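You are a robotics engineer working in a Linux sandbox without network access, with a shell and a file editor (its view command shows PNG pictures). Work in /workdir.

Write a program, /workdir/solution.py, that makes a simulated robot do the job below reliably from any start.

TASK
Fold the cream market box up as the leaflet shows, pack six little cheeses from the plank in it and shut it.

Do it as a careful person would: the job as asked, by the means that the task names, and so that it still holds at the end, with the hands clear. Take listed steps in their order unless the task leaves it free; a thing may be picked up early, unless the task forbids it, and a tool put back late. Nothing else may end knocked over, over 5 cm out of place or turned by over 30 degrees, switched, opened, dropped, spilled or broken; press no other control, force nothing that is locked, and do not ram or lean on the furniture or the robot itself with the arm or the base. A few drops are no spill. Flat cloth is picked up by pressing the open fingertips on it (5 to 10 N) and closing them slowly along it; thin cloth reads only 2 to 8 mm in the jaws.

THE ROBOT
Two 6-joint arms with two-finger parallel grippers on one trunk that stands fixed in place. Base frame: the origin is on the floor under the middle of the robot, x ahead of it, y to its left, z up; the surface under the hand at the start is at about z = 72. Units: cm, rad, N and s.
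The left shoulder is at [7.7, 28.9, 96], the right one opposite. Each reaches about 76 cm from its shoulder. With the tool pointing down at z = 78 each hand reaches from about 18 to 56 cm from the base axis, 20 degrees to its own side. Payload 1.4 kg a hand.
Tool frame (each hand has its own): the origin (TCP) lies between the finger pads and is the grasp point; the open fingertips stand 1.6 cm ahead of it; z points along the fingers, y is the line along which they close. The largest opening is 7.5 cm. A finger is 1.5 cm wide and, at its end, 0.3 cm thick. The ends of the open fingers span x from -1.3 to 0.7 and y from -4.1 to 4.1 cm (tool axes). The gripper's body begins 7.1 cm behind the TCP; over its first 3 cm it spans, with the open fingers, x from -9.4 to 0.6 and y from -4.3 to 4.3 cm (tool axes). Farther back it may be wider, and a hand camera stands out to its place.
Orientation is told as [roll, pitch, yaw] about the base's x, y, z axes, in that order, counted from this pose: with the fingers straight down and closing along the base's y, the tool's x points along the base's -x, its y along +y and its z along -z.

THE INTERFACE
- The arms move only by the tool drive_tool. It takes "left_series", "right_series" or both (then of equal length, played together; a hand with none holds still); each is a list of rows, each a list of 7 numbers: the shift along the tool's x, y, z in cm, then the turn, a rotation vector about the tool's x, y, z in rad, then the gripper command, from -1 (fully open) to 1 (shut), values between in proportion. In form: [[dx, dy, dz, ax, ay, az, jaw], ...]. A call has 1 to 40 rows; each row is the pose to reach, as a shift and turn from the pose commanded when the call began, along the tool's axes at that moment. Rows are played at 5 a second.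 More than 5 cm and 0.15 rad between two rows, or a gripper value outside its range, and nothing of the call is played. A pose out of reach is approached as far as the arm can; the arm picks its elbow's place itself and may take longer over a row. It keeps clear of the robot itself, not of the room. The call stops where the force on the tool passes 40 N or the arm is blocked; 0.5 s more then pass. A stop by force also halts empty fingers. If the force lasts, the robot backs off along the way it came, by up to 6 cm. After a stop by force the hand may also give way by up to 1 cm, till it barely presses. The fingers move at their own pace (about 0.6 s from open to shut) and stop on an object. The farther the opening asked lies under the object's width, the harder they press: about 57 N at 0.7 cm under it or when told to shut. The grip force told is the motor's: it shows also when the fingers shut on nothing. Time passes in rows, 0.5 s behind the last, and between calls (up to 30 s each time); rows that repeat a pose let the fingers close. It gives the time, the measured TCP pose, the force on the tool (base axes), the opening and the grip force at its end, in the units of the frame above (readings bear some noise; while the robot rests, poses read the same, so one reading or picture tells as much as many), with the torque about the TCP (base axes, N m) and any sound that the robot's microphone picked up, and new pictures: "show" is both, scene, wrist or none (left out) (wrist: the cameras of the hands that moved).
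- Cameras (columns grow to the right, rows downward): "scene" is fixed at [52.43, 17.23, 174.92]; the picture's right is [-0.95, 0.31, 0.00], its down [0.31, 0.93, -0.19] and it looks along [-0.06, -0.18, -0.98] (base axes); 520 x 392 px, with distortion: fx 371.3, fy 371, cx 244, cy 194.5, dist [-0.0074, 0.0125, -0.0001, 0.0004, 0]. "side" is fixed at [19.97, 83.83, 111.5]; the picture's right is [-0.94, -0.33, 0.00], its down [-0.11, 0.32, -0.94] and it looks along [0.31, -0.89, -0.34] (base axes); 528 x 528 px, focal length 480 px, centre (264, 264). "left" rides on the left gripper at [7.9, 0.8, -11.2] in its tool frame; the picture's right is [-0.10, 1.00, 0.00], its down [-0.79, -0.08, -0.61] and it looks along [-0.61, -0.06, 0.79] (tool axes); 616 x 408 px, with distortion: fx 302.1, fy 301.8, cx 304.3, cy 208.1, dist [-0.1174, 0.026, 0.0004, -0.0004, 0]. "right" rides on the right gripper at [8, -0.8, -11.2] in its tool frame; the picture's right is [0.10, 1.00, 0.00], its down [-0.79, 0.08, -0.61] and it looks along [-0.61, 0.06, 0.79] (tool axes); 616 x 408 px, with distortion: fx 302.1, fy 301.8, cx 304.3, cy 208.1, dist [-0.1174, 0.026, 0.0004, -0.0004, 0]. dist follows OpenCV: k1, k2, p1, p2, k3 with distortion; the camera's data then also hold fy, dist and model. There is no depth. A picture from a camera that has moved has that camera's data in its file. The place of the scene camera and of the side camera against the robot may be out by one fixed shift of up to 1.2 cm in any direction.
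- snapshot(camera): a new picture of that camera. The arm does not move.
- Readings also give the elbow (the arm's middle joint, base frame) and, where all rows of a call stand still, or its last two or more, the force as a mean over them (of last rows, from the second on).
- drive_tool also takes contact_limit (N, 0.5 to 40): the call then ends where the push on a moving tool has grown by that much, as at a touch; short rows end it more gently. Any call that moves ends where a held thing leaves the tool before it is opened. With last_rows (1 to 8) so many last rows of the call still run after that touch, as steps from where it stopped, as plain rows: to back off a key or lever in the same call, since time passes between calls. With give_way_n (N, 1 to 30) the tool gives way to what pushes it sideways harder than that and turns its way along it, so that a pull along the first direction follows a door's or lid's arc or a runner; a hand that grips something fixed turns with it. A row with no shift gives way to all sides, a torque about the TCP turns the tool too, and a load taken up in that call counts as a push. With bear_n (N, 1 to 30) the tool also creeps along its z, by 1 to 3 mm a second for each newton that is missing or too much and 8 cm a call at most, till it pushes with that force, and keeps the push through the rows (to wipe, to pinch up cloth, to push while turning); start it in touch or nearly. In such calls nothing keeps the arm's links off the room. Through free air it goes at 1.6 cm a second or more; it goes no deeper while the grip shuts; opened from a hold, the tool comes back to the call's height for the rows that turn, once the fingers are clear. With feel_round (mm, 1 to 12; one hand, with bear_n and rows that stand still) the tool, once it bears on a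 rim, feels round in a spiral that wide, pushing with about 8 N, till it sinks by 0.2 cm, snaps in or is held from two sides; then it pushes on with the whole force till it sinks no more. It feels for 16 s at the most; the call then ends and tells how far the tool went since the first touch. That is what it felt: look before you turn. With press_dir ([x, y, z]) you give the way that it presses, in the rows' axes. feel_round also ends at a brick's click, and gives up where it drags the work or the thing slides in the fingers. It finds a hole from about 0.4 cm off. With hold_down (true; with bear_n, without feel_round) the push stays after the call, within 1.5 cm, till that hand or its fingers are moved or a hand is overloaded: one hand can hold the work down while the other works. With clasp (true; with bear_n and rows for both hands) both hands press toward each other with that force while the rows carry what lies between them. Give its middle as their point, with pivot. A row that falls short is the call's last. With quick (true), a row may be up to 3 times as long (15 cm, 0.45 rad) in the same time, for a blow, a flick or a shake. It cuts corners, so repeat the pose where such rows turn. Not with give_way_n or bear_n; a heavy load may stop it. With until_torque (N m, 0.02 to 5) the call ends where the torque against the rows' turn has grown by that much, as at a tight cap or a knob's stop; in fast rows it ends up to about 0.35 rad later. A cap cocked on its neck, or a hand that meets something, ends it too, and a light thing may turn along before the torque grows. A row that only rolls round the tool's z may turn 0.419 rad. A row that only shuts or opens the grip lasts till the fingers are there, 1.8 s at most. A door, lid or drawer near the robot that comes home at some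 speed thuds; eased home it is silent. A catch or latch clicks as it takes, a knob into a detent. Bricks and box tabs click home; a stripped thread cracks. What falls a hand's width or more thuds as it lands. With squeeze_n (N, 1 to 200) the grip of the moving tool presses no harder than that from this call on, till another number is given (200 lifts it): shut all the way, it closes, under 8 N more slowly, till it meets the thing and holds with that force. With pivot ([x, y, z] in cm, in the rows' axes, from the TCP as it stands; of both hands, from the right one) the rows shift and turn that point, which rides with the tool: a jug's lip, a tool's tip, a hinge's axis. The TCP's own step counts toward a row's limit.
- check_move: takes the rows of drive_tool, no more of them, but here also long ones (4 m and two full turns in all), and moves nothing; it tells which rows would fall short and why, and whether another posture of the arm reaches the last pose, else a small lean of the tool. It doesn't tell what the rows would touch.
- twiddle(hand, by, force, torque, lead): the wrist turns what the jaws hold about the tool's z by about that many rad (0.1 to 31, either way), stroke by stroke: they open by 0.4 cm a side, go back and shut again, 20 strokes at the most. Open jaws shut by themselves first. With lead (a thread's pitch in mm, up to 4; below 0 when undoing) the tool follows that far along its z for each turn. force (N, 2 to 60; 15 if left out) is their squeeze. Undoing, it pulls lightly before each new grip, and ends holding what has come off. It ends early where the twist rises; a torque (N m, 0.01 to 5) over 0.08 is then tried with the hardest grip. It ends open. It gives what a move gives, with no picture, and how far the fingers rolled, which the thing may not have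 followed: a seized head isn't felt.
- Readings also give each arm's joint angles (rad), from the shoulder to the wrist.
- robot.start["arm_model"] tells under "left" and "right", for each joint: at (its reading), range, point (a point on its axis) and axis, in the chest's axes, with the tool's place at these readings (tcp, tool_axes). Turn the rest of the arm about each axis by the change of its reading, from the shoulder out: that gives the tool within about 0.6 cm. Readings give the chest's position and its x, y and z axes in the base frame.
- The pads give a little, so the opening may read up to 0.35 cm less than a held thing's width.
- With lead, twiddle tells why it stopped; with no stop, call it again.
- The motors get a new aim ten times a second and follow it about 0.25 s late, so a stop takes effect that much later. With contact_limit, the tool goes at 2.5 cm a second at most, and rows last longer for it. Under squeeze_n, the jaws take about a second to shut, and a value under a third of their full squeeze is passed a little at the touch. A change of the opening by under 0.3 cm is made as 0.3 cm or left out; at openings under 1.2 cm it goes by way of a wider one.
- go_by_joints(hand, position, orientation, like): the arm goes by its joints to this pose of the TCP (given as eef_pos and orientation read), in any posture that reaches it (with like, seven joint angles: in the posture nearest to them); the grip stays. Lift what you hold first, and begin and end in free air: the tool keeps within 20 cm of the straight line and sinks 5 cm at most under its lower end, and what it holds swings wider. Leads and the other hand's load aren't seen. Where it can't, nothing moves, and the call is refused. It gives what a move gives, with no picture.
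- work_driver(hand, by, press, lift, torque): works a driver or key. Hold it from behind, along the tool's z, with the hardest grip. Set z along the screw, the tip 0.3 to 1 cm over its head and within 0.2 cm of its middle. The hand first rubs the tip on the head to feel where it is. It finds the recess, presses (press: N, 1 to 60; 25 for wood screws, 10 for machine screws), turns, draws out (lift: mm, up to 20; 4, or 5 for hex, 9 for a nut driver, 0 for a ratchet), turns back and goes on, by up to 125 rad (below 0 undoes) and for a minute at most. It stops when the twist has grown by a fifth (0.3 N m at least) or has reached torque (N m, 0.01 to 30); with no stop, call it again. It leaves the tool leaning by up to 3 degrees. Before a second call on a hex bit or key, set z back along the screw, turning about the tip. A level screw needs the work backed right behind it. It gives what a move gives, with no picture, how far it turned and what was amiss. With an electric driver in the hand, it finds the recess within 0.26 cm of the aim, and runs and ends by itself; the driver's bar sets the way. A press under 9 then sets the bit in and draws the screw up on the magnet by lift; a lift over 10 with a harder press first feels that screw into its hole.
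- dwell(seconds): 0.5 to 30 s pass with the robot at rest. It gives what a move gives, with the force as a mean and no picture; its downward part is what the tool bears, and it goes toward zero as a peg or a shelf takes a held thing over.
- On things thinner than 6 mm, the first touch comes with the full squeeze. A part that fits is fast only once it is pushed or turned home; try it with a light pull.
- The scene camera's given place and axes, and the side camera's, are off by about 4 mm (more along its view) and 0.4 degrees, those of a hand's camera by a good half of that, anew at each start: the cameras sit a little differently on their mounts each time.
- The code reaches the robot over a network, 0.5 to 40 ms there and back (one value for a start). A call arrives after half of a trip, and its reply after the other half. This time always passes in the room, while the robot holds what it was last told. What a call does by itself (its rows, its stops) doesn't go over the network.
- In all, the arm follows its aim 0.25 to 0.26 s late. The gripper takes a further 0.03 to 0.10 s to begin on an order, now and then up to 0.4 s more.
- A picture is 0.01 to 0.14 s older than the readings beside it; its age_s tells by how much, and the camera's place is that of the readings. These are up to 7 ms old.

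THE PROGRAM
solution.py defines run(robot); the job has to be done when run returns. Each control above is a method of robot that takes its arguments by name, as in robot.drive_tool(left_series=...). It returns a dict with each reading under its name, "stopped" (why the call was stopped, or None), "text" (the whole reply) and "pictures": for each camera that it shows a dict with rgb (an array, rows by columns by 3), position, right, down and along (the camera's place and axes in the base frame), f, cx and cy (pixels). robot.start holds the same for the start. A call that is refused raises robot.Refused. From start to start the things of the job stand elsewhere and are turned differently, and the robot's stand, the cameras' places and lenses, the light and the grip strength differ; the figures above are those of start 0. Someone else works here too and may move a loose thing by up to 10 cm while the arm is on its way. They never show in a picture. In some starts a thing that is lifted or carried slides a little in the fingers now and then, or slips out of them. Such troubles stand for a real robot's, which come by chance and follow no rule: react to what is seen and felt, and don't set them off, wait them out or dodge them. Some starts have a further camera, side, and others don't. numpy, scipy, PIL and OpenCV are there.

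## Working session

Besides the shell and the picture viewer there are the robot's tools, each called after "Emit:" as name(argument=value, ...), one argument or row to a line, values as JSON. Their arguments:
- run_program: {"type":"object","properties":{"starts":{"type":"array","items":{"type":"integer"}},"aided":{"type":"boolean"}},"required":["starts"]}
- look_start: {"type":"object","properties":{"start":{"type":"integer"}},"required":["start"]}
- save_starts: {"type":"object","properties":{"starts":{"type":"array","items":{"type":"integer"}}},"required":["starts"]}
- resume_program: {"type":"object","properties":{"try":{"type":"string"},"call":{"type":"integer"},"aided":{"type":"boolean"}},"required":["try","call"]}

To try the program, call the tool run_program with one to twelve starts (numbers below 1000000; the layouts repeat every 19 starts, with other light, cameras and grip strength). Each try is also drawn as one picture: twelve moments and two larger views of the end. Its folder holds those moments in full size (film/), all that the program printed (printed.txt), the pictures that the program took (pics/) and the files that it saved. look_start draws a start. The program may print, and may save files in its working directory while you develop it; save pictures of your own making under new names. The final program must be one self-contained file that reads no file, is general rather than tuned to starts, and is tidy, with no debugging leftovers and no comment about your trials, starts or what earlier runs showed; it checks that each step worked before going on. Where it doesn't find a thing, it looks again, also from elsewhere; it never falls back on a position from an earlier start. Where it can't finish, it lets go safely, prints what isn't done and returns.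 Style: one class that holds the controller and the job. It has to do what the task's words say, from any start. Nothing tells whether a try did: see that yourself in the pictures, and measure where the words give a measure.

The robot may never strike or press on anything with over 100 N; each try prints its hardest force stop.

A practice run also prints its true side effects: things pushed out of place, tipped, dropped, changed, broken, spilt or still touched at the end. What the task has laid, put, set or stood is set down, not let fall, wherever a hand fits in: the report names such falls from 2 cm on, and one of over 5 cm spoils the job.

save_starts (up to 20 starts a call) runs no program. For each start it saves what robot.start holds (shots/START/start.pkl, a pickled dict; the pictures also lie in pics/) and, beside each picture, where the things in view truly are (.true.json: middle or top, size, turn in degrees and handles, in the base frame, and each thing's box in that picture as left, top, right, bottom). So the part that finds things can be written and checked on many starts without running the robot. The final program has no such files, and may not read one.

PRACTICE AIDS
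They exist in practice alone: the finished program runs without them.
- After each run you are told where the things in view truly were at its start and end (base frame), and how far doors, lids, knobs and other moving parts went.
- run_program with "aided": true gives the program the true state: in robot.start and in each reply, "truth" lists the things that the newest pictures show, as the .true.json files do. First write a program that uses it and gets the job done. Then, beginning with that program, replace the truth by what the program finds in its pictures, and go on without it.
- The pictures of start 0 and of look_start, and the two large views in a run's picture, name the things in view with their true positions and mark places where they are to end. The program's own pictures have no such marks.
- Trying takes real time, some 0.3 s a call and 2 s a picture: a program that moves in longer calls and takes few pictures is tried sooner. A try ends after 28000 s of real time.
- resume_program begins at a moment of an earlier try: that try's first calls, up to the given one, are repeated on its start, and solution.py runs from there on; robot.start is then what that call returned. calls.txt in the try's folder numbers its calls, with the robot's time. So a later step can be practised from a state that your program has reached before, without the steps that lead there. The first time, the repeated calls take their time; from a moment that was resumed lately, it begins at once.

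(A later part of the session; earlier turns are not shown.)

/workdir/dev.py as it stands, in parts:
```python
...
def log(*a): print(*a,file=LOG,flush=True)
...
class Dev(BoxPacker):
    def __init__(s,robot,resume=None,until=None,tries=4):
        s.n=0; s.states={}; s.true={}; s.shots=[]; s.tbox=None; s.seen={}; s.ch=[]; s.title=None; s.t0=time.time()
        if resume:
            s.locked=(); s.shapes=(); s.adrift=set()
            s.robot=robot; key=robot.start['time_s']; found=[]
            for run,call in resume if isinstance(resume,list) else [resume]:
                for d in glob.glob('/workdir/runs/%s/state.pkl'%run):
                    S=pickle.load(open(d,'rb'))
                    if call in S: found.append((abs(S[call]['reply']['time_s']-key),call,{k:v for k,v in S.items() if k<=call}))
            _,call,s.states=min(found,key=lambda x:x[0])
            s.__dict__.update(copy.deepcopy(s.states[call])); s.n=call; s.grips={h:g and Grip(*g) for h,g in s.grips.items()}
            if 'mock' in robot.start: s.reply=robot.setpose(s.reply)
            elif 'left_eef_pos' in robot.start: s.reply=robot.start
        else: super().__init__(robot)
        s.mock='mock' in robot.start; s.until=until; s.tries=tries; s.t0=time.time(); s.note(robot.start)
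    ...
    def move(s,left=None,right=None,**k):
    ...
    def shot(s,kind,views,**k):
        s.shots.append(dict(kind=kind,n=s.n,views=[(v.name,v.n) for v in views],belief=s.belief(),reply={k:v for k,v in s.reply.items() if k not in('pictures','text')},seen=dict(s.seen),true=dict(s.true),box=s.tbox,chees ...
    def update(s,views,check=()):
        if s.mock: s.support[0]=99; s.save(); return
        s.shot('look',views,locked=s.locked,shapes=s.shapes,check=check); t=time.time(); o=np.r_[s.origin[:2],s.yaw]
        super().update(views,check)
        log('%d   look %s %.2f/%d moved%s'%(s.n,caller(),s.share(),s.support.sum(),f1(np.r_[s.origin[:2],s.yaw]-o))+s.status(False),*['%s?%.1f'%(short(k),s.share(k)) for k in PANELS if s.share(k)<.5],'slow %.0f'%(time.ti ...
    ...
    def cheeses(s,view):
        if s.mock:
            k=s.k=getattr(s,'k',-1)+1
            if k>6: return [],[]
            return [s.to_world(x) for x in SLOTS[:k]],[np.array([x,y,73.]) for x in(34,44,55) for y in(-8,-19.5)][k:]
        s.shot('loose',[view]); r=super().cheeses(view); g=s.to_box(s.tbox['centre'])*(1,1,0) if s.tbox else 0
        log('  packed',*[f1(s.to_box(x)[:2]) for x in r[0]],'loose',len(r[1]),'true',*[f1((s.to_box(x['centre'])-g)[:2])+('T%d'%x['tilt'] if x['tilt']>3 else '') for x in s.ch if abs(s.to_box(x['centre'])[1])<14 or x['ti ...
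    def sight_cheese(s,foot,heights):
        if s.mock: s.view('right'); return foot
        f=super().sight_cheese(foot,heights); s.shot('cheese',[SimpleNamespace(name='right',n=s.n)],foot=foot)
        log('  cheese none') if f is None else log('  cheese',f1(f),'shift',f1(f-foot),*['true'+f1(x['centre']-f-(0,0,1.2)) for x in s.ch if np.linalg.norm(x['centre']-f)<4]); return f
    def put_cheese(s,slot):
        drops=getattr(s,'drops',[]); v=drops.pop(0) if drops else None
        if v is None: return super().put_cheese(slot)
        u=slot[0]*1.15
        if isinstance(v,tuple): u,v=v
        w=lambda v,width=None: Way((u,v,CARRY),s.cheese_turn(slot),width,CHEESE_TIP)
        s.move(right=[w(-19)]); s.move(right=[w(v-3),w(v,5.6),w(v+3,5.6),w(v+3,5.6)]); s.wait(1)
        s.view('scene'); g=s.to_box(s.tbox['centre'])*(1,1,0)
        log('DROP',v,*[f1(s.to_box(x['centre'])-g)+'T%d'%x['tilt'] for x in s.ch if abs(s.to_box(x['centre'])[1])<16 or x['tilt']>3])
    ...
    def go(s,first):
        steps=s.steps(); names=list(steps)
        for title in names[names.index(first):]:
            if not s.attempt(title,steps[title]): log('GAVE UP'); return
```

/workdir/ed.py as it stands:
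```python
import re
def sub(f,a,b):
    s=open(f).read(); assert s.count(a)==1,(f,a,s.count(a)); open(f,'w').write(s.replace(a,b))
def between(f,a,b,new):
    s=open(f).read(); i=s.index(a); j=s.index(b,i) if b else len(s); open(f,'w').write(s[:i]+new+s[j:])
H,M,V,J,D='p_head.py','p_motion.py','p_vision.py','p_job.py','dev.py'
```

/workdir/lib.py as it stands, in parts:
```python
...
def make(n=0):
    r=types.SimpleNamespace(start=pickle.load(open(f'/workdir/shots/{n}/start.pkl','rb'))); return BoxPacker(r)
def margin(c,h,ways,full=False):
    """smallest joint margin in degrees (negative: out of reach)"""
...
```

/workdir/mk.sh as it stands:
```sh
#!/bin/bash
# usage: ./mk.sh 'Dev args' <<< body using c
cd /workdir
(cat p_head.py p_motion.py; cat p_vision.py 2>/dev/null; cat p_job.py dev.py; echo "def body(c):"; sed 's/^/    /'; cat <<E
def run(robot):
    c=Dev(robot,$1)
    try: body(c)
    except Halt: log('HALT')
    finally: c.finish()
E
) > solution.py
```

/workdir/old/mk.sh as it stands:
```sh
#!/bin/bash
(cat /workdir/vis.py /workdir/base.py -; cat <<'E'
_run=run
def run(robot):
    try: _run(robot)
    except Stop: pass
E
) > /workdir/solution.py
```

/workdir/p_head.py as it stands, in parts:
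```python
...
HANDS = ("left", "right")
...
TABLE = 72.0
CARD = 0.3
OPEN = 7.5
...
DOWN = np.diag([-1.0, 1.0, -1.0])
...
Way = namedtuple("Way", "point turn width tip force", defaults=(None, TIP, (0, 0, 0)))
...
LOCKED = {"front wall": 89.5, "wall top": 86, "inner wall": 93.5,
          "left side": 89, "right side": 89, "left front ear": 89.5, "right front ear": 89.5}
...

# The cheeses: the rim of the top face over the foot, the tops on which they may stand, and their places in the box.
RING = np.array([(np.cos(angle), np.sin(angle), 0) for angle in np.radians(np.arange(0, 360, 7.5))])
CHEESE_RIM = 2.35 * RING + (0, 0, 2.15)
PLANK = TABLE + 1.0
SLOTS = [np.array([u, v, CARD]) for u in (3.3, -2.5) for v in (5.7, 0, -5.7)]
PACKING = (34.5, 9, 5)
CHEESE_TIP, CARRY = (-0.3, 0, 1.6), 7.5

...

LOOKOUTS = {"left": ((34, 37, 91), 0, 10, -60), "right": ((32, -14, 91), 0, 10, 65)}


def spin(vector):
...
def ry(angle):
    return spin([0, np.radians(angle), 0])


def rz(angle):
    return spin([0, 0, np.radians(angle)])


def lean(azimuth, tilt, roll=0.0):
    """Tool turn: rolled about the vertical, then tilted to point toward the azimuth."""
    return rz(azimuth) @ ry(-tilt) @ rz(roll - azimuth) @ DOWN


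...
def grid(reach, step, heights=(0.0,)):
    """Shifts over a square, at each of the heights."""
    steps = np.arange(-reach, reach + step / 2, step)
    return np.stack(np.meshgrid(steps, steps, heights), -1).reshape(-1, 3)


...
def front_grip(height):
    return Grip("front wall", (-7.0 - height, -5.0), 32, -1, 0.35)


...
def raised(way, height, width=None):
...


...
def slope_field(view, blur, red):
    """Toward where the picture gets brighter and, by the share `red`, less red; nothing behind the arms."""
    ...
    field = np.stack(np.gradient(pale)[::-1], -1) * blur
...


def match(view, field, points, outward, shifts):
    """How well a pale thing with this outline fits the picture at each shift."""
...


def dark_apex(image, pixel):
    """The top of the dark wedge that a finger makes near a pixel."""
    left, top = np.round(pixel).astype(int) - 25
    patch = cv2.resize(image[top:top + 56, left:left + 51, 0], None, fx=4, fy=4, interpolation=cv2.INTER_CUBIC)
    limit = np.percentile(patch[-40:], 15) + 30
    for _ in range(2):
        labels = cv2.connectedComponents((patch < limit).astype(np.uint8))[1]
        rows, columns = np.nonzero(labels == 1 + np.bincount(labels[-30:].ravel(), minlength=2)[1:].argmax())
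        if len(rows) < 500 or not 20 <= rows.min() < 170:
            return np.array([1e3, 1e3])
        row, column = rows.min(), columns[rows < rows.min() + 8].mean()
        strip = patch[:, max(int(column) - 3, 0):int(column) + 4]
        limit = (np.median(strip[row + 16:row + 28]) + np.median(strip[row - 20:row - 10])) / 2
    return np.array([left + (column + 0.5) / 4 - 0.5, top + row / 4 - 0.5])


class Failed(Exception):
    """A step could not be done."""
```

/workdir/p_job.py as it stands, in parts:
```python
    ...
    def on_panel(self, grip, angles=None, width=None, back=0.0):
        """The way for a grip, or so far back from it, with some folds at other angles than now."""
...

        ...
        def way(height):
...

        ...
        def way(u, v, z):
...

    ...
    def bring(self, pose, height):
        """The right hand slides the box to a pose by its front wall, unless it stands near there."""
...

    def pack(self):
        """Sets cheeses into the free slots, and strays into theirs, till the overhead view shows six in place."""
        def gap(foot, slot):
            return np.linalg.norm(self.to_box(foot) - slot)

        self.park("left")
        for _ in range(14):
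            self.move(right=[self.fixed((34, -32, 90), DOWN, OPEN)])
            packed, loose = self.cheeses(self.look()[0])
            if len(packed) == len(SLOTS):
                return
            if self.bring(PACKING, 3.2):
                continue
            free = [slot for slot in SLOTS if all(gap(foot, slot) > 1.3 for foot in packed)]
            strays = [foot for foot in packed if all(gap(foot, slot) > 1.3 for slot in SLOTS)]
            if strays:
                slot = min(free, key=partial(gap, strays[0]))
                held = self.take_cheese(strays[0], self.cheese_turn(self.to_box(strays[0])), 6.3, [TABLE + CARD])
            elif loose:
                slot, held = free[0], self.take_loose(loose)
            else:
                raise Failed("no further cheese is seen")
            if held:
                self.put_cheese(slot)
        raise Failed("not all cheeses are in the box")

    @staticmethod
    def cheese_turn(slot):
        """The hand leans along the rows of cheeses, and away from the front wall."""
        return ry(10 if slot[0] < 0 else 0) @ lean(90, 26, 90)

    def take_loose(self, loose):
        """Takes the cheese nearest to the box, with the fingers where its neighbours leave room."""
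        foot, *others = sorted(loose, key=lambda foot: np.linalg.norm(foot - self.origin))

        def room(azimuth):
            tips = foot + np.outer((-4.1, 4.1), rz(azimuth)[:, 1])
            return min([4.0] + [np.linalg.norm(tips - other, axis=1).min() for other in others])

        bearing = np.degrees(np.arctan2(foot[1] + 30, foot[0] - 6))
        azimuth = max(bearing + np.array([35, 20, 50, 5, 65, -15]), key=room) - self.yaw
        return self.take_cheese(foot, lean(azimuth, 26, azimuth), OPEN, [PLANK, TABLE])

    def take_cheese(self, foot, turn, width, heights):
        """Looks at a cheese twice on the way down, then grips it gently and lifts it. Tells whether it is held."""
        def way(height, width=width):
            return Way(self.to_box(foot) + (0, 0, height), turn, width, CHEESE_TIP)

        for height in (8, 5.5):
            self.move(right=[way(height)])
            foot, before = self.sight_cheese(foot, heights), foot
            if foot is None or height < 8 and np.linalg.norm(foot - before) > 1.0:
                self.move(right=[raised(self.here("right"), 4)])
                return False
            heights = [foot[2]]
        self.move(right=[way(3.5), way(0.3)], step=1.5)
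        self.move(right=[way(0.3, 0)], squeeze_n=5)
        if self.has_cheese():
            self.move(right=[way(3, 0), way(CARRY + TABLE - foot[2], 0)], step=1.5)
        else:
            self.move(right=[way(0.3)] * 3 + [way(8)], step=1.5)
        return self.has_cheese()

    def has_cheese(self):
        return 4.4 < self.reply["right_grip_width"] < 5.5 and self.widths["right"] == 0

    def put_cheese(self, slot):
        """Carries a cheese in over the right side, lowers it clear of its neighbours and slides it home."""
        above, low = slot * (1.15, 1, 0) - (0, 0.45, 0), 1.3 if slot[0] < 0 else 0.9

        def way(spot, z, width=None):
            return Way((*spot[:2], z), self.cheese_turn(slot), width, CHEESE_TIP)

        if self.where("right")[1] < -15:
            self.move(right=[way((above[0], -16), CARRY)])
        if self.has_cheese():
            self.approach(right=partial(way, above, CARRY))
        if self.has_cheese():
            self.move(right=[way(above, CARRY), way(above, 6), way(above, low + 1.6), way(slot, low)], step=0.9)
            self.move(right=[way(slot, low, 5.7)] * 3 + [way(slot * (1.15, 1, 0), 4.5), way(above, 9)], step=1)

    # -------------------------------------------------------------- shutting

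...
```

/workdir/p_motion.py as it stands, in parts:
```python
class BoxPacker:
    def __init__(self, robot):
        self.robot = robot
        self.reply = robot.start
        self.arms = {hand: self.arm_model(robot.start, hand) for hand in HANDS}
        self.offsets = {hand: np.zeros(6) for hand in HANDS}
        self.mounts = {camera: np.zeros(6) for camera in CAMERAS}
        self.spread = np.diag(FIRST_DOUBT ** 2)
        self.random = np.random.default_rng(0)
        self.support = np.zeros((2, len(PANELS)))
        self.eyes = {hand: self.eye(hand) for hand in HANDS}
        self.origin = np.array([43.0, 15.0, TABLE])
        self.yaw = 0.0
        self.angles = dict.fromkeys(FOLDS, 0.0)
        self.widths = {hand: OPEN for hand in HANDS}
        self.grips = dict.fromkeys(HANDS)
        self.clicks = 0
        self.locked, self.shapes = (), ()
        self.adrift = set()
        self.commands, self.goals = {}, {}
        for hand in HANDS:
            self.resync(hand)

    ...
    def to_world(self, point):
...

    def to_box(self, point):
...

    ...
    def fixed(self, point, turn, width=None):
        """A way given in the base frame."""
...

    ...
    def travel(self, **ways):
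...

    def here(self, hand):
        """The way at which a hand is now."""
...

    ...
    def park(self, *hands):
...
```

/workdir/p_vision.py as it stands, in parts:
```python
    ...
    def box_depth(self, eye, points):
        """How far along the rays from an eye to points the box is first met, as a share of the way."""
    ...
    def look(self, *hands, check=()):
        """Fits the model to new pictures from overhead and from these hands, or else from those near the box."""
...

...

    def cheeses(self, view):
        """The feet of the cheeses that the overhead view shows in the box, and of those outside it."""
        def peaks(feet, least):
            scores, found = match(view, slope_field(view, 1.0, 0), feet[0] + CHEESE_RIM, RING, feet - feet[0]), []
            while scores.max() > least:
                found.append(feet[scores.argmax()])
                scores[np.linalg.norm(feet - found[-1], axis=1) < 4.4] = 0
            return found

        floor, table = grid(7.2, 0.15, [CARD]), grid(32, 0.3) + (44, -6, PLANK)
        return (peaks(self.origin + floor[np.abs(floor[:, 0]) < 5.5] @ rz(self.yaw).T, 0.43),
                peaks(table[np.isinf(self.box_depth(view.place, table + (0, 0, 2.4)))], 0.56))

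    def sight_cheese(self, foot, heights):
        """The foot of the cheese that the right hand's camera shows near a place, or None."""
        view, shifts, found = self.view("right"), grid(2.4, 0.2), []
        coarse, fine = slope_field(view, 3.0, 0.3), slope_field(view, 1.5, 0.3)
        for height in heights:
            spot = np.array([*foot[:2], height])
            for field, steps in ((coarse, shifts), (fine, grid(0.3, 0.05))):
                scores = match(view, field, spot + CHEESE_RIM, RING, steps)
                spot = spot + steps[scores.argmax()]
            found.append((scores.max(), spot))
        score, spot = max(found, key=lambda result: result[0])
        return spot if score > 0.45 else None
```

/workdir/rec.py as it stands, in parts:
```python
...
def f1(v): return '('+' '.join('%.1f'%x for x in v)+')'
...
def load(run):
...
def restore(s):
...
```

View /workdir/runs/077_start21/film.png

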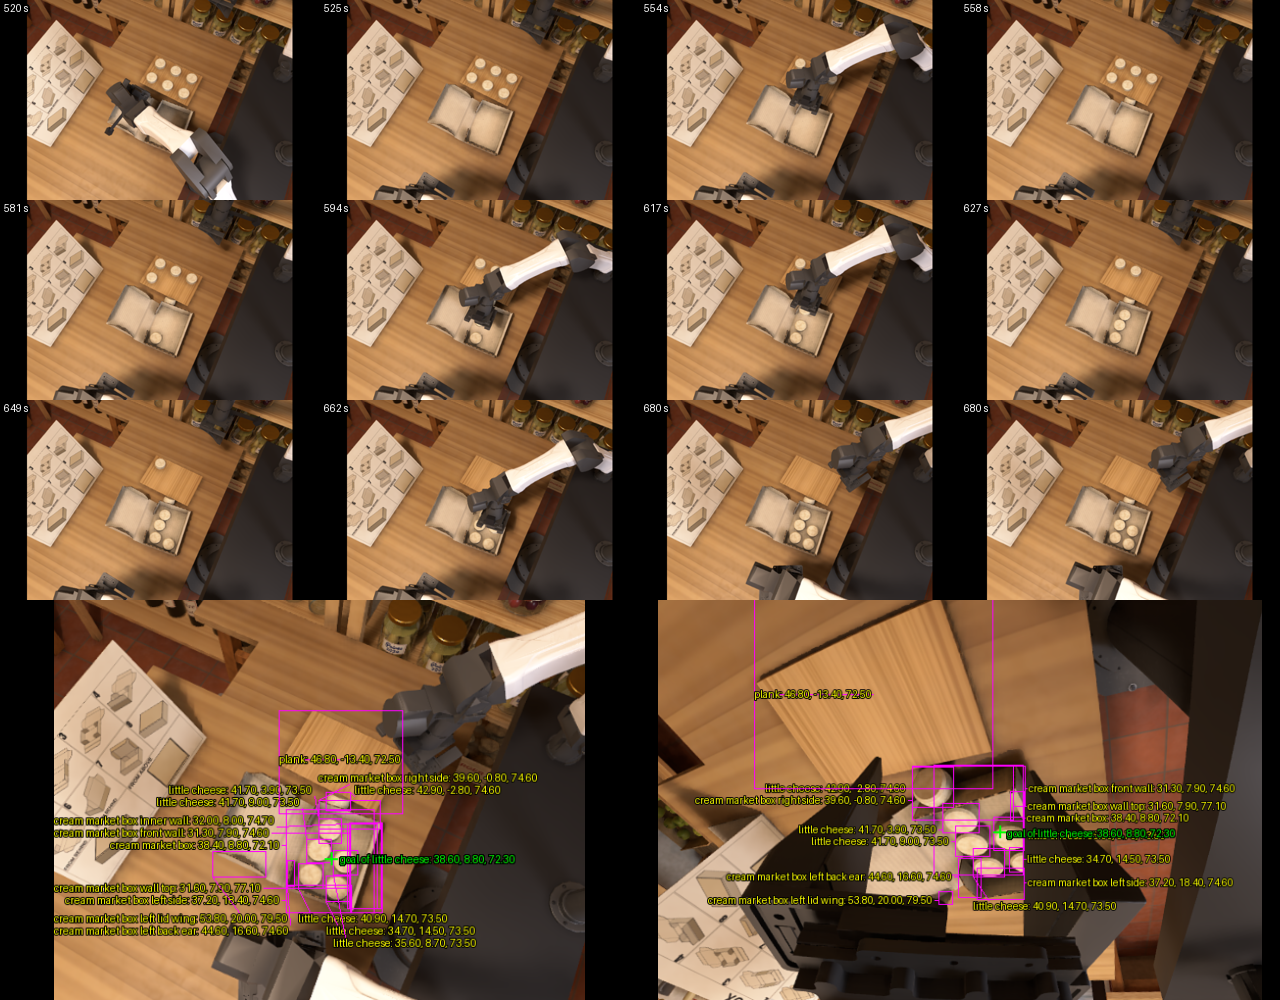

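```bash
cd /workdir && python3 - <<'E'
exec(open('ed.py').read())
sub(H,'''# The cheeses: the rim of the top face over the foot, the tops on which they may stand, and their places in the box.
RING = np.array([(np.cos(angle), np.sin(angle), 0) for angle in np.radians(np.arange(0, 360, 7.5))])
CHEESE_RIM = 2.35 * RING + (0, 0, 2.15)
PLANK = TABLE + 1.0
''','''# The cheeses: how they may stand (height of the foot, tilt, its azimuth), and their places in the box.
RING = np.array([(np.cos(angle), np.sin(angle), 0) for angle in np.radians(np.arange(0, 360, 7.5))])
PLANK = TABLE + 1.0
LOOSE_STANCES = [(PLANK, 0, 0), (TABLE, 0, 0)] + [(TABLE + 0.7, 20, azimuth) for azimuth in range(0, 360, 45)]
''')
sub(H,'PACKING = (34.5, 9, 5)\n','PACKING, ASIDE = (34.5, 9, 5), (34.5, 15.5, 5)\n')
sub(H,'''def dark_apex(''','''def cheese_rim(foot, tilt=0.0, azimuth=0.0):
    """Points round the upper face of a cheese, and their outward directions."""
    turn = rz(azimuth) @ ry(tilt)
    return np.add(foot, (0, 0, 1.2)) + (2.35 * RING + (0, 0, 0.95)) @ turn.T, RING @ turn.T


def dark_apex(''')
between(V,'    def cheeses(self, view):',None,'''    def cheeses(self, view):
        """The feet of the cheeses that a view shows in the box, and of those outside it."""
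        def peaks(middle, shifts, least):
            scores, found = match(view, field, *cheese_rim(middle), shifts), []
            while scores.max() > least:
                found.append(middle + shifts[scores.argmax()])
                scores[np.linalg.norm(middle + shifts - found[-1], axis=1) < 4.4] = 0
            return found

        field = slope_field(view, 2.5 if view.name in HANDS else 1.0, 0)
        floor, table, middle = grid(7.2, 0.15), grid(32, 0.3), np.array([44, -6, PLANK])
        return (peaks(self.to_world((0, 0, CARD)), floor[np.abs(floor[:, 0]) < 5.5] @ rz(self.yaw).T, 0.43),
                peaks(middle, table[np.isinf(self.box_depth(view.place, middle + table + (0, 0, 2.4)))], 0.56))

    def sight_cheese(self, foot, stances):
        """The foot of the cheese that the right hand's camera shows near a place, or None, and how it stands."""
        view, shifts, found = self.view("right"), grid(2.4, 0.2), []
        coarse, fine = slope_field(view, 3.0, 0.3), slope_field(view, 1.5, 0.3)
        for height, *tilt in stances:
            spot = np.array([*foot[:2], height])
            for field, steps in ((coarse, shifts), (fine, grid(0.3, 0.05))):
                scores = match(view, field, *cheese_rim(spot, *tilt), steps)
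                spot = spot + steps[scores.argmax()]
            found.append((scores.max() - 0.05 * bool(tilt[0]), spot, (height, *tilt)))
        score, spot, stance = max(found, key=lambda result: result[0])
        return spot if score > 0.45 else None, stance
''')
E
cat > tmp/a.py <<'E'
exec(open('/workdir/rec.py').read())
import re
for run in ('074_start14','074_start6','074_start40','072_start13','072_start4'):
    S=load(run)
    s=[s for s in S if s['kind']=='look' and len(s['views'])==3 and 160<s['n']<176][-1]
    for s in [s]+[s for s in S if s['kind']=='look' and s['n']==333 and run=='074_start14']:
        c,views=restore(s); c.update(views)
        for v in (views[0],views[2]):
            t=time.time(); p,l=c.cheeses(v); print(run,s['n'],v.name,len(p),len(l),*[f1(x[:2]) for x in sorted(l,key=lambda x:(x[1]>-13.5,x[0]))],'%.1fs'%(time.time()-t))
    row=[]
    for s in S:
        if s['kind']!='cheese': continue
        c,views=restore(s); v=views[0]; c.view=lambda name:v
        coarse,fine=slope_field(v,3.,.3),slope_field(v,1.5,.3); sc=[]
        for h,*tilt in LOOSE_STANCES:
            spot=np.array([*s['foot'][:2],h])
            for field,steps in((coarse,grid(2.4,.2)),(fine,grid(.3,.05))):
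                q=match(v,field,*cheese_rim(spot,*tilt),steps); spot=spot+steps[q.argmax()]
            sc.append(q.max())
        row.append('%.2f/%.2f/%.2f'%(sc[0],sc[1],max(sc[2:])))
    print(*row)
E
python3 tmp/a.py
```

```text
074_start14 174 scene 0 3 (37.2 -10.1) (45.3 -10.4) (53.4 -10.7) 0.4s
074_start14 174 right 2 5 (36.6 -18.8) (45.0 -18.8) (53.1 -19.1) (36.9 -10.4) (45.0 -10.7) 0.3s
074_start14 333 scene 5 1 (46.2 -15.5) 0.3s
074_start14 333 right 3 1 (46.2 -15.5) 0.3s
0.69/0.56/0.46 0.67/0.51/0.47 0.65/0.56/0.47 0.66/0.56/0.45 0.66/0.54/0.46 0.66/0.54/0.39 0.65/0.56/0.48 0.64/0.54/0.42 0.67/0.55/0.46 0.65/0.55/0.40 0.65/0.55/0.47 0.64/0.54/0.39 0.66/0.52/0.46 0.64/0.52/0.39
074_start6 174 scene 0 3 (37.8 -8.3) (45.9 -9.2) (54.0 -9.8) 0.4s
074_start6 174 right 0 4 (37.2 -17.0) (45.3 -17.9) (53.1 -18.8) (37.8 -8.9) 0.3s
0.68/0.57/0.58 0.69/0.57/0.52 0.67/0.56/0.51 0.66/0.53/0.50 0.68/0.54/0.50 0.66/0.51/0.45 0.67/0.55/0.53 0.15/0.16/0.19 0.67/0.55/0.52 0.66/0.52/0.50 0.67/0.54/0.53 0.66/0.52/0.50 0.67/0.54/0.55 0.66/0.51/0.52
074_start40 174 scene 0 3 (38.1 -8.6) (46.2 -8.6) (54.3 -8.6) 0.3s
074_start40 174 right 2 4 (37.8 -17.3) (46.2 -17.0) (37.8 -8.9) (45.9 -8.9) 0.3s
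0.72/0.58/0.58 0.65/0.55/0.45 0.68/0.57/0.50 0.68/0.56/0.54 0.67/0.53/0.45 0.67/0.49/0.44 0.72/0.55/0.53 0.72/0.53/0.48 0.69/0.52/0.46 0.68/0.52/0.41 0.69/0.53/0.46 0.69/0.56/0.43 0.70/0.55/0.48 0.69/0.53/0.40 0.70/0.54/0.46 0.69/0.49/0.40
072_start13 174 scene 0 4 (36.0 -17.3) (36.0 -8.9) (44.1 -8.9) (52.2 -9.2) 0.4s
072_start13 174 right 2 5 (36.0 -17.6) (44.1 -17.6) (51.9 -17.9) (36.0 -9.2) (44.1 -9.5) 0.3s
0.71/0.53/0.58 0.71/0.57/0.52 0.68/0.53/0.48 0.68/0.51/0.46 0.70/0.52/0.50 0.70/0.48/0.51 0.70/0.54/0.46 0.68/0.53/0.41 0.71/0.56/0.48 0.69/0.48/0.42 0.71/0.55/0.50 0.70/0.49/0.41
072_start4 174 scene 0 4 (35.7 -16.4) (36.3 -8.0) (44.4 -8.6) (52.5 -8.9) 0.3s
072_start4 174 right 2 5 (36.0 -16.7) (43.8 -17.0) (52.2 -17.9) (36.3 -8.3) (44.4 -8.9) 0.3s
0.70/0.59/0.57 0.70/0.50/0.51 0.65/0.56/0.48 0.18/0.16/0.25 0.67/0.59/0.57 0.68/0.59/0.50 0.65/0.56/0.54 0.65/0.57/0.51 0.65/0.53/0.48 0.64/0.53/0.43 0.65/0.55/0.48 0.63/0.55/0.45 0.64/0.55/0.49 0.60/0.55/0.43
```

```bash
cd /workdir && python3 - <<'E'
exec(open('ed.py').read())
sub(V,'scores.max() - 0.05 * bool(tilt[0]), spot','scores.max(), spot')
sub(M,'''        self.adrift = set()
''','''        self.station, self.filled = PACKING, set()
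        self.adrift = set()
''')
between(J,'    def pack(self):','    @staticmethod\n    def cheese_turn','''    def pack(self):
        """Sets cheeses into the free slots, also any that lies astray in the box, till six are seen in it."""
        def gap(foot, index):
            return np.linalg.norm(self.to_box(foot) - SLOTS[index])

        self.park("left")
        for _ in range(16):
            self.move(right=[self.fixed((34, -32, 90), DOWN, OPEN)])
            packed, loose = self.cheeses(self.look()[0])
            if len(packed) == len(self.filled) == len(SLOTS):
                return
            if len(packed + loose) < len(SLOTS) or any(np.abs(self.to_box(foot)[:2]).max() < 14 for foot in loose):
                self.station = ASIDE
            if self.bring(self.station, 3.2):
                continue
            self.filled = {index for index in self.filled if any(gap(foot, index) < 1.3 for foot in packed)}
            free = [index for index in range(len(SLOTS)) if index not in self.filled]
            strays = [foot for foot in packed if all(gap(foot, index) >= 1.3 for index in self.filled)]
            if strays:
                index = min(free, key=partial(gap, strays[0]))
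                held = self.take_cheese(strays[0], self.cheese_turn(SLOTS[index]), 6.3, [(TABLE + CARD, 0, 0)])
            else:
                index, held = free[0], self.take_loose(loose or self.seek_cheeses())
            if held and self.put_cheese(SLOTS[index]):
                self.filled.add(index)
        raise Failed("not all cheeses are in the box")

    def seek_cheeses(self):
        """Looks for loose cheeses with the right hand's camera, from one place after another."""
        for point, *turn in CHEESE_VIEWS:
            self.travel(right=self.fixed(point, lean(*turn), OPEN))
            _, loose = self.cheeses(self.view("right"))
            if loose:
                return loose
        raise Failed("no further cheese is seen")

''')
sub(J,'OPEN, [PLANK, TABLE])','OPEN, LOOSE_STANCES)')
sub(J,'def take_cheese(self, foot, turn, width, heights):','def take_cheese(self, foot, turn, width, stances):')
sub(J,'foot, before = self.sight_cheese(foot, heights), foot','(foot, stance), before = self.sight_cheese(foot, stances), foot')
sub(J,'            heights = [foot[2]]\n','            stances = [stance]\n')
between(J,'''        if self.has_cheese():
            self.move(right=[way(above, CARRY), way(above, 6)''','    # -------------------------------------------------------------- shutting','''        if self.has_cheese():
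            self.move(right=[way(above, CARRY), way(above, 6), way(above, low + 1.6), way(slot, low)], step=0.9)
        held = self.has_cheese()
        if held:
            self.move(right=[way(slot, low, 5.7)] * 3 + [way(slot * (1.15, 1, 0), 4.5), way(above, 9)], step=1)
        else:
            self.move(right=[raised(self.here("right"), 8)], step=1.5)
        return held

''')
sub(J,'lowers it clear of its neighbours and slides it home."""','lowers it clear of its neighbours and slides it home.\n\n        Tells whether it was set down.\n        """')
sub(H,'''LOOKOUTS = {"left": ((34, 37, 91), 0, 10, -60), "right": ((32, -14, 91), 0, 10, 65)}
''','''LOOKOUTS = {"left": ((34, 37, 91), 0, 10, -60), "right": ((32, -14, 91), 0, 10, 65)}
CHEESE_VIEWS = [((36, -10, 90), 60, 25, 70), ((42, -24, 90), 20, 25, 20), ((30, -26, 92), 0, 10, -20)]
''')
between(D,'    def sight_cheese(s,foot,heights):','    def put_cheese','''    def sight_cheese(s,foot,stances):
        if s.mock: s.view('right'); return foot,stances[0]
        f,st=super().sight_cheese(foot,stances); s.shot('cheese',[SimpleNamespace(name='right',n=s.n)],foot=foot)
        log('  cheese none',f1(foot)) if f is None else log('  cheese',f1(f),st[1:] if st[1] else '','shift',f1(f-foot),*['true'+f1(x['centre']-f-(0,0,1.2)) for x in s.ch if np.linalg.norm(x['centre']-f)<4]); return f,st
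''')
sub(D,"s.locked=(); s.shapes=(); s.adrift=set()","s.locked=(); s.shapes=(); s.adrift=set(); s.station=PACKING; s.filled=set()")
sub(D,"        s.move(right=[w(-19)]); s.move(","        s.move(right=[w(min(v-6,-19))]); s.move(")
E
cat dry.py | head -60; cat > tmp/a.py <<'E'
exec(open('/workdir/lib.py').read())
c=make(0)
for P in (PACKING,ASIDE):
    c.origin[:2]=P[:2]; c.yaw=P[2]; c.angles.update(LOCKED)
    print(P,[margin(c,'right',[Way((*s[:2],z),c.cheese_turn(s),None,CHEESE_TIP) for z in (1,9)]) for s in SLOTS],margin(c,'right',[raised(c.on_panel(front_grip(3.2)),z) for z in (0,7)]))
print([margin(c,'right',[c.fixed(p,lean(*t))]) for p,*t in CHEESE_VIEWS])
E
python3 tmp/a.py
```

```text
"""dry run of solution.py on ideal arms: catches crashes and rows out of reach"""
import sys,pickle,json,runpy,os,numpy as np
sys.path.insert(0,'/workdir')
from kin import *
n=int(sys.argv[1]) if len(sys.argv)>1 else 0
LIM=float(sys.argv[2]) if len(sys.argv)>2 else 3
exec(open('/workdir/clear.py').read())
def where():
    import traceback
    f=[x for x in traceback.extract_stack() if x.filename.endswith('solution.py') and x.name not in('move','call','act','run','body','job','attempt','tried','go')]
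    return '/'.join(x.name for x in f)+':%d'%f[-1].lineno
OUT={}
def say(key,worst,*a):
    if key not in OUT or worst<OUT[key][0]: OUT[key]=(worst,' '.join(map(str,a)))
class K:
    def forward(s,h,q): return ARM[h].fk(q,True)
class Robot:
    class Refused(Exception): pass
    def __init__(s):
        s.start=pickle.load(open(f'/workdir/shots/{n}/start.pkl','rb')); s.start['truth']=json.load(open(f'/workdir/shots/{n}/pics/000_scene.true.json'))['things']
        s.start['mock']=1; s.d=dict(s.start); s.k=0; s.sync(); s.d['truth']=None
    def sync(s):
        s.P={h:(np.array(s.d[h+'_eef_pos']),rpy(*s.d[h+'_orientation'])) for h in ARM}; s.q={h:np.array(s.d[h+'_joint angles'])[[0,1,3,4,5,6]] for h in ARM}
    def drive_tool(s,**k):
        s.sq=k.get('squeeze_n',getattr(s,'sq',0)); s.k+=1; s.d=dict(s.d); tr={h:[(s.q[h],s.d[h+'_grip_width'])] for h in ARM}
        for h in ARM:
            rows=k.get(h+'_series')
            if not rows: continue
            assert len(rows)<=40; p0,Q=s.P[h]; bad=0; prev=np.zeros(7); near=99
            for i,r in enumerate(rows):
                r=np.array(r)
                if np.linalg.norm(r[:3]-prev[:3])>5 or (Rot.from_rotvec(prev[3:6]).inv()*Rot.from_rotvec(r[3:6])).magnitude()>.15: say(where()+' long',0,s.k,h,i)
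                prev=r; p,R=p0+Q@r[:3],Q@Rot.from_rotvec(r[3:6]).as_matrix(); s.q[h],e=ARM[h].ik(p,R,s.q[h] if s.q[h][2]>.25 else np.r_[s.q[h][0],.9,1.1,1.2,s.q[h][4:]])
                tr[h].append((s.q[h],(1-r[6])*3.75))
                if e>bad: bad=e; at=(i,p.round(1),s.q[h].round(2))
            if bad>.1: say(where()+' short',-bad,s.k,h,'by %.1f'%bad,*at)
            s.P[h]=(p,R); s.d[h+'_eef_pos']=list(p); s.d[h+'_orientation']=list(Rot.from_matrix(R@R0).as_euler('xyz')); s.d[h+'_grip_width']=max(4.9 if s.sq==5 else .23,(1-rows[-1][6])*3.75)
            s.d[h+'_joint angles']=list(np.insert(s.q[h],2,0))
        N=max(map(len,tr.values())); W={}
        for i in range(1,N):
            S={h:spheres(K(),h,*tr[h][min(i,len(tr[h])-1)]) for h in ARM}
            for h in ARM:
                if len(tr[h])>1:
                    g,a=body_gap(*S[h]); W[h]=min(W.get(h,(99,)),(round(g,1),NAMES[a],i))
                    q=tr[h][i][0]; m=np.degrees(np.minimum(q-ARM[h].rng[:,0],ARM[h].rng[:,1]-q)); m[2]-=12; W[h+' joint']=min(W.get(h+' joint',(99,)),(round(m.min()/3,1),'j%d'%m.argmin(),i))
                    X,kk=S[h]; z=X[:,2]-72-np.array([-9,1,2.5,1.5,3.5,4,4,4])[kk]; W[h+' table']=min(W.get(h+' table',(99,)),(round(z.min()+2,1),NAMES[kk[z.argmin()]],i))
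            g,a,b=arm_gap(*S['left'],*S['right']); W['arms']=min(W.get('arms',(99,)),(round(g-1,1),NAMES[a]+'-'+NAMES[b],i))
        t=' '.join('%s %.1f %s @%d;'%(h,*w) for h,w in W.items() if w[0]<LIM)
        if t: say(where(),min(w[0] for w in W.values()),s.k,t)
        s.d['pictures']={}; s.d['text']='heard: click, click' if s.sq==6 and 'left_series' in k and s.P['left'][0][2]<79 else ''; s.d['stopped']=None; return s.d
    def setpose(s,reply):
        s.d.update(reply); s.sync(); return s.d
    def dwell(s,**k): s.k+=1; return s.d
    def snapshot(s,camera): s.k+=1; return {'pictures':{},'text':''}
os.makedirs('/workdir/tmp/dry',exist_ok=True); os.chdir('/workdir/tmp/dry')
import warnings; warnings.simplefilter('ignore')
try: runpy.run_path('/workdir/solution.py')['run'](Robot()); print('dry ok')
finally:
    for k,v in list(OUT.items())[:45]: print(k,v[1])
(34.5, 9, 5) ['  41:3', '  48:3', '  52:3', '  39:3', '  45:3', '  47:3']   54:2
(34.5, 15.5, 5) [' -90:1', '  38:3', '  46:3', ' -90:3', '  37:3', '  43:3']   67:3
['  50:3', '  53:3', '  31:3']
```

```bash
cd /workdir && cat > tmp/a.py <<'E'
exec(open('/workdir/lib.py').read())
c=make(0); c.angles.update(LOCKED)
for P in [(x,y,a) for x in (32,34.5) for y in (12.5,13.5,14.5) for a in (-10,5)]+[(37,8.5,5),(37,11.5,5),(38,9,15)]:
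    c.origin[:2]=P[:2]; c.yaw=P[2]
    print(P,[margin(c,'right',[Way((s[0]*1.15,s[1],z),c.cheese_turn(s),None,CHEESE_TIP) for z in (1,9)]) for s in SLOTS[[0,3] and 0::3]],margin(c,'right',[raised(c.on_panel(front_grip(3.2)),z) for z in (0,7)]))
E
python3 tmp/a.py; cat > tmp/b.py <<'E'
import pickle,glob,numpy as np
for d in sorted(glob.glob('runs/07[24]_*')):
    S=pickle.load(open(d+'/state.pkl','rb')); k=[n for n,s in S.items() if s['title']=='pack the cheeses']
    if k: s=S[k[len(k)//2]]; print(d[9:],s['origin'][:2].round(1),round(s['yaw']),end='; ')
E
python3 tmp/b.py
```

```text
(32, 12.5, -10) ['  44:3', '  45:3']   57:2
(32, 12.5, 5) ['  37:3', '  38:3']   57:2
(32, 13.5, -10) ['  41:3', '  43:3']   59:2
(32, 13.5, 5) ['  34:3', '  36:3']   60:2
(32, 14.5, -10) ['  38:3', '  41:3']   62:2
(32, 14.5, 5) ['  29:3', '  34:3']   62:2
(34.5, 12.5, -10) ['  38:3', '  40:3']   60:2
(34.5, 12.5, 5) ['  29:3', '  33:3']   62:2
(34.5, 13.5, -10) ['  34:3', '  38:3']   63:2
(34.5, 13.5, 5) [' -90:3', '  30:3']   64:2
(34.5, 14.5, -10) ['  26:3', '  34:3']   65:2
(34.5, 14.5, 5) [' -90:3', '  26:3']   66:2
(37, 8.5, 5) ['  35:3', '  35:3']   58:2
(37, 11.5, 5) [' -90:3', '  29:3']   64:2
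(38, 9, 15) ['  21:3', '  26:3']   58:3
start1 [35.   9.1] 9; start11 [34.8  9. ] 5; start13 [34.8  8.9] 5; start16 [37.1  8.3] 6; start17 [34.9  8.4] 6; start18 [36.3  9.3] 4; start3 [35.6  8.8] 6; start4 [34.7  9.2] 5; start5 [35.1  9.1] 8; start8 [34.6  8.8] 6; start9 [38.2  7.6] 11; start10 [34.8  8.5] 9; start12 [34.5  9. ] 5; start14 [33.8  9.2] 8; start15 [34.9  8.8] 5; start19 [35.2  8.6] 9; start2 [36.2  9.5] 5; start21 [36.8  8.2] 7; start40 [37.5  8.5] 8; start6 [34.9  9.1] 8; start7 [35.   9.1] 8; 
```

```bash
cd /workdir && python3 - <<'E'
exec(open('ed.py').read())
sub(H,'(34.5, 15.5, 5)','(33, 13.5, 0)')
E
./mk.sh 'tries=3' <<< "c.run()"; python3 dry.py 0 1 | tail -8
./mk.sh 'resume=("074_start21",239),until="pack the cheeses",tries=2' <<'E'
c.drops=[(3.8,-9),None,(3.8,1),None,(3.8,-14.5),None,(-2.9,-10.5),None,None,(-2.9,-4)]
c.go("pack the cheeses")
E
```

```text
The box is folded, packed and shut.
dry ok
shut:1334 359 arms 0.2 tip-tip @9;
shut:1335 360 arms -0.1 tip-tip @1;
```

Emit:
resume_program(
  try="074_start21",
  call=239,
  aided=true,
)

```text
start 21: the program ran to its end; ended at 943 s after 267 calls; force stops 0; side effects: crottin was dropped, not set down; crottin was dropped, not set down; little cheese was let fall 6 cm into its place; little cheese was let fall 6 cm into its place; picture: runs/078_start21/film.png
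truly, at the start (base frame, cm): cream market box middle [41.8, 14.7, 72.1], turned -87.0 degrees; little cheese middle [38.7, -9.1, 74.2], turned -60.0 degrees; cream market box inside top [42.0, 14.7, 72.3], turned -87.0 degrees; little cheese middle [46.7, -17.6, 74.2], turned 118.0 degrees; little cheese middle [38.5, -17.5, 74.2], turned -6.0 degrees; little cheese middle [46.9, -9.2, 74.2], turned -163.0 degrees; little cheese middle [55.1, -9.4, 74.2], turned -57.0 degrees; little cheese middle [54.9, -17.8, 74.2], turned 65.0 degrees; cream market box front wall middle [32.2, 14.2, 72.1], turned to -0.0 degrees (shut 90.0, open 0.0); cream market box wall top middle [29.4, 14.0, 72.1], turned to 0.0 degrees (shut 90.0, open 0.0); cream market box inner wall middle [26.7, 13.9, 72.1], turned to 0.0 degrees (shut 90.0, open 0.0); cream market box right front ear middle [32.8, 2.1, 72.1], turned to -0.0 degrees (shut 90.0, open 0.0); cream market box right side middle [42.5, 2.6, 72.1], turned to 0.0 degrees (shut 90.0, open 0.0); cream market box left front ear middle [31.4, 26.3, 72.1], turned to -0.0 degrees (shut 90.0, open 0.0); cream market box left side middle [41.2, 26.8, 72.1], turned to -0.0 degrees (shut 90.0, open 0.0); cream market box back wall middle [51.5, 15.2, 72.1], turned to -0.0 degrees (shut 90.0, open 0.0)
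truly, at the end (base frame, cm): cream market box middle [33.3, 16.1, 72.1], turned -98.0 degrees; little cheese middle [37.6, 21.0, 73.5], turned -20.0 degrees; cream market box inside top [33.4, 16.1, 72.3], turned -98.0 degrees; little cheese middle [36.8, 15.3, 73.5], turned -143.0 degrees; little cheese middle [37.0, 10.1, 73.5], turned -25.0 degrees; little cheese middle [31.6, 22.1, 73.5], turned 13.0 degrees; little cheese middle [31.4, 17.0, 73.5], turned 157.0 degrees; little cheese middle [29.7, 10.1, 73.5], turned 119.0 degrees; cream market box left side middle [34.6, 25.7, 74.6], turned to 89.6 degrees (shut 90.0, open 0.0); bottled plums jar middle [38.6, -57.0, 100.3], turned 168.0 degrees; cream market box left lid wing middle [51.2, 22.9, 79.3], turned to 91.8 degrees (shut 90.0, open 0.0); cream market box left back ear middle [41.3, 22.0, 74.6], turned to 83.7 degrees (shut 90.0, open 0.0); plank middle [46.8, -13.4, 72.5], turned -91.0 degrees; cream market box wall top middle [26.5, 17.1, 77.0], turned to 92.4 degrees (shut 90.0, open 0.0); cream market box inner wall middle [26.9, 17.0, 74.6], turned to 86.8 degrees (shut 90.0, open 0.0); cream market box front wall middle [26.2, 17.1, 74.6], turned to 89.4 degrees (shut 90.0, open 0.0)
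truly, parts that move: cream market box front wall turns from 90 (shut) to 0 (open) degrees: -0 at the start, -0 to 90.5 on the way, 89.4 at the end; cream market box wall top turns from 90 (shut) to 0 (open) degrees: 0 at the start, 0 to 92.4 on the way, 92.4 at the end; cream market box inner wall turns from 90 (shut) to 0 (open) degrees: 0 at the start, 0 to 93.9 on the way, 86.8 at the end; cream market box right front ear turns from 90 (shut) to 0 (open) degrees: -0 at the start, -0 to 90.8 on the way, 89.6 at the end; cream market box right side turns from 90 (shut) to 0 (open) degrees: 0 at the start, 0 to 89.6 on the way, 89.5 at the end; cream market box left front ear turns from 90 (shut) to 0 (open) degrees: -0 at the start, -0 to -0 on the way, -0 at the end; cream market box left side turns from 90 (shut) to 0 (open) degrees: -0 at the start, -0 to 89.6 on the way, 89.6 at the end; cream market box back wall turns from 90 (shut) to 0 (open) degrees: -0 at the start, -0 to 29.2 on the way, 27.9 at the end
Failed to pack the cheeses: not all cheeses are in the box.
```

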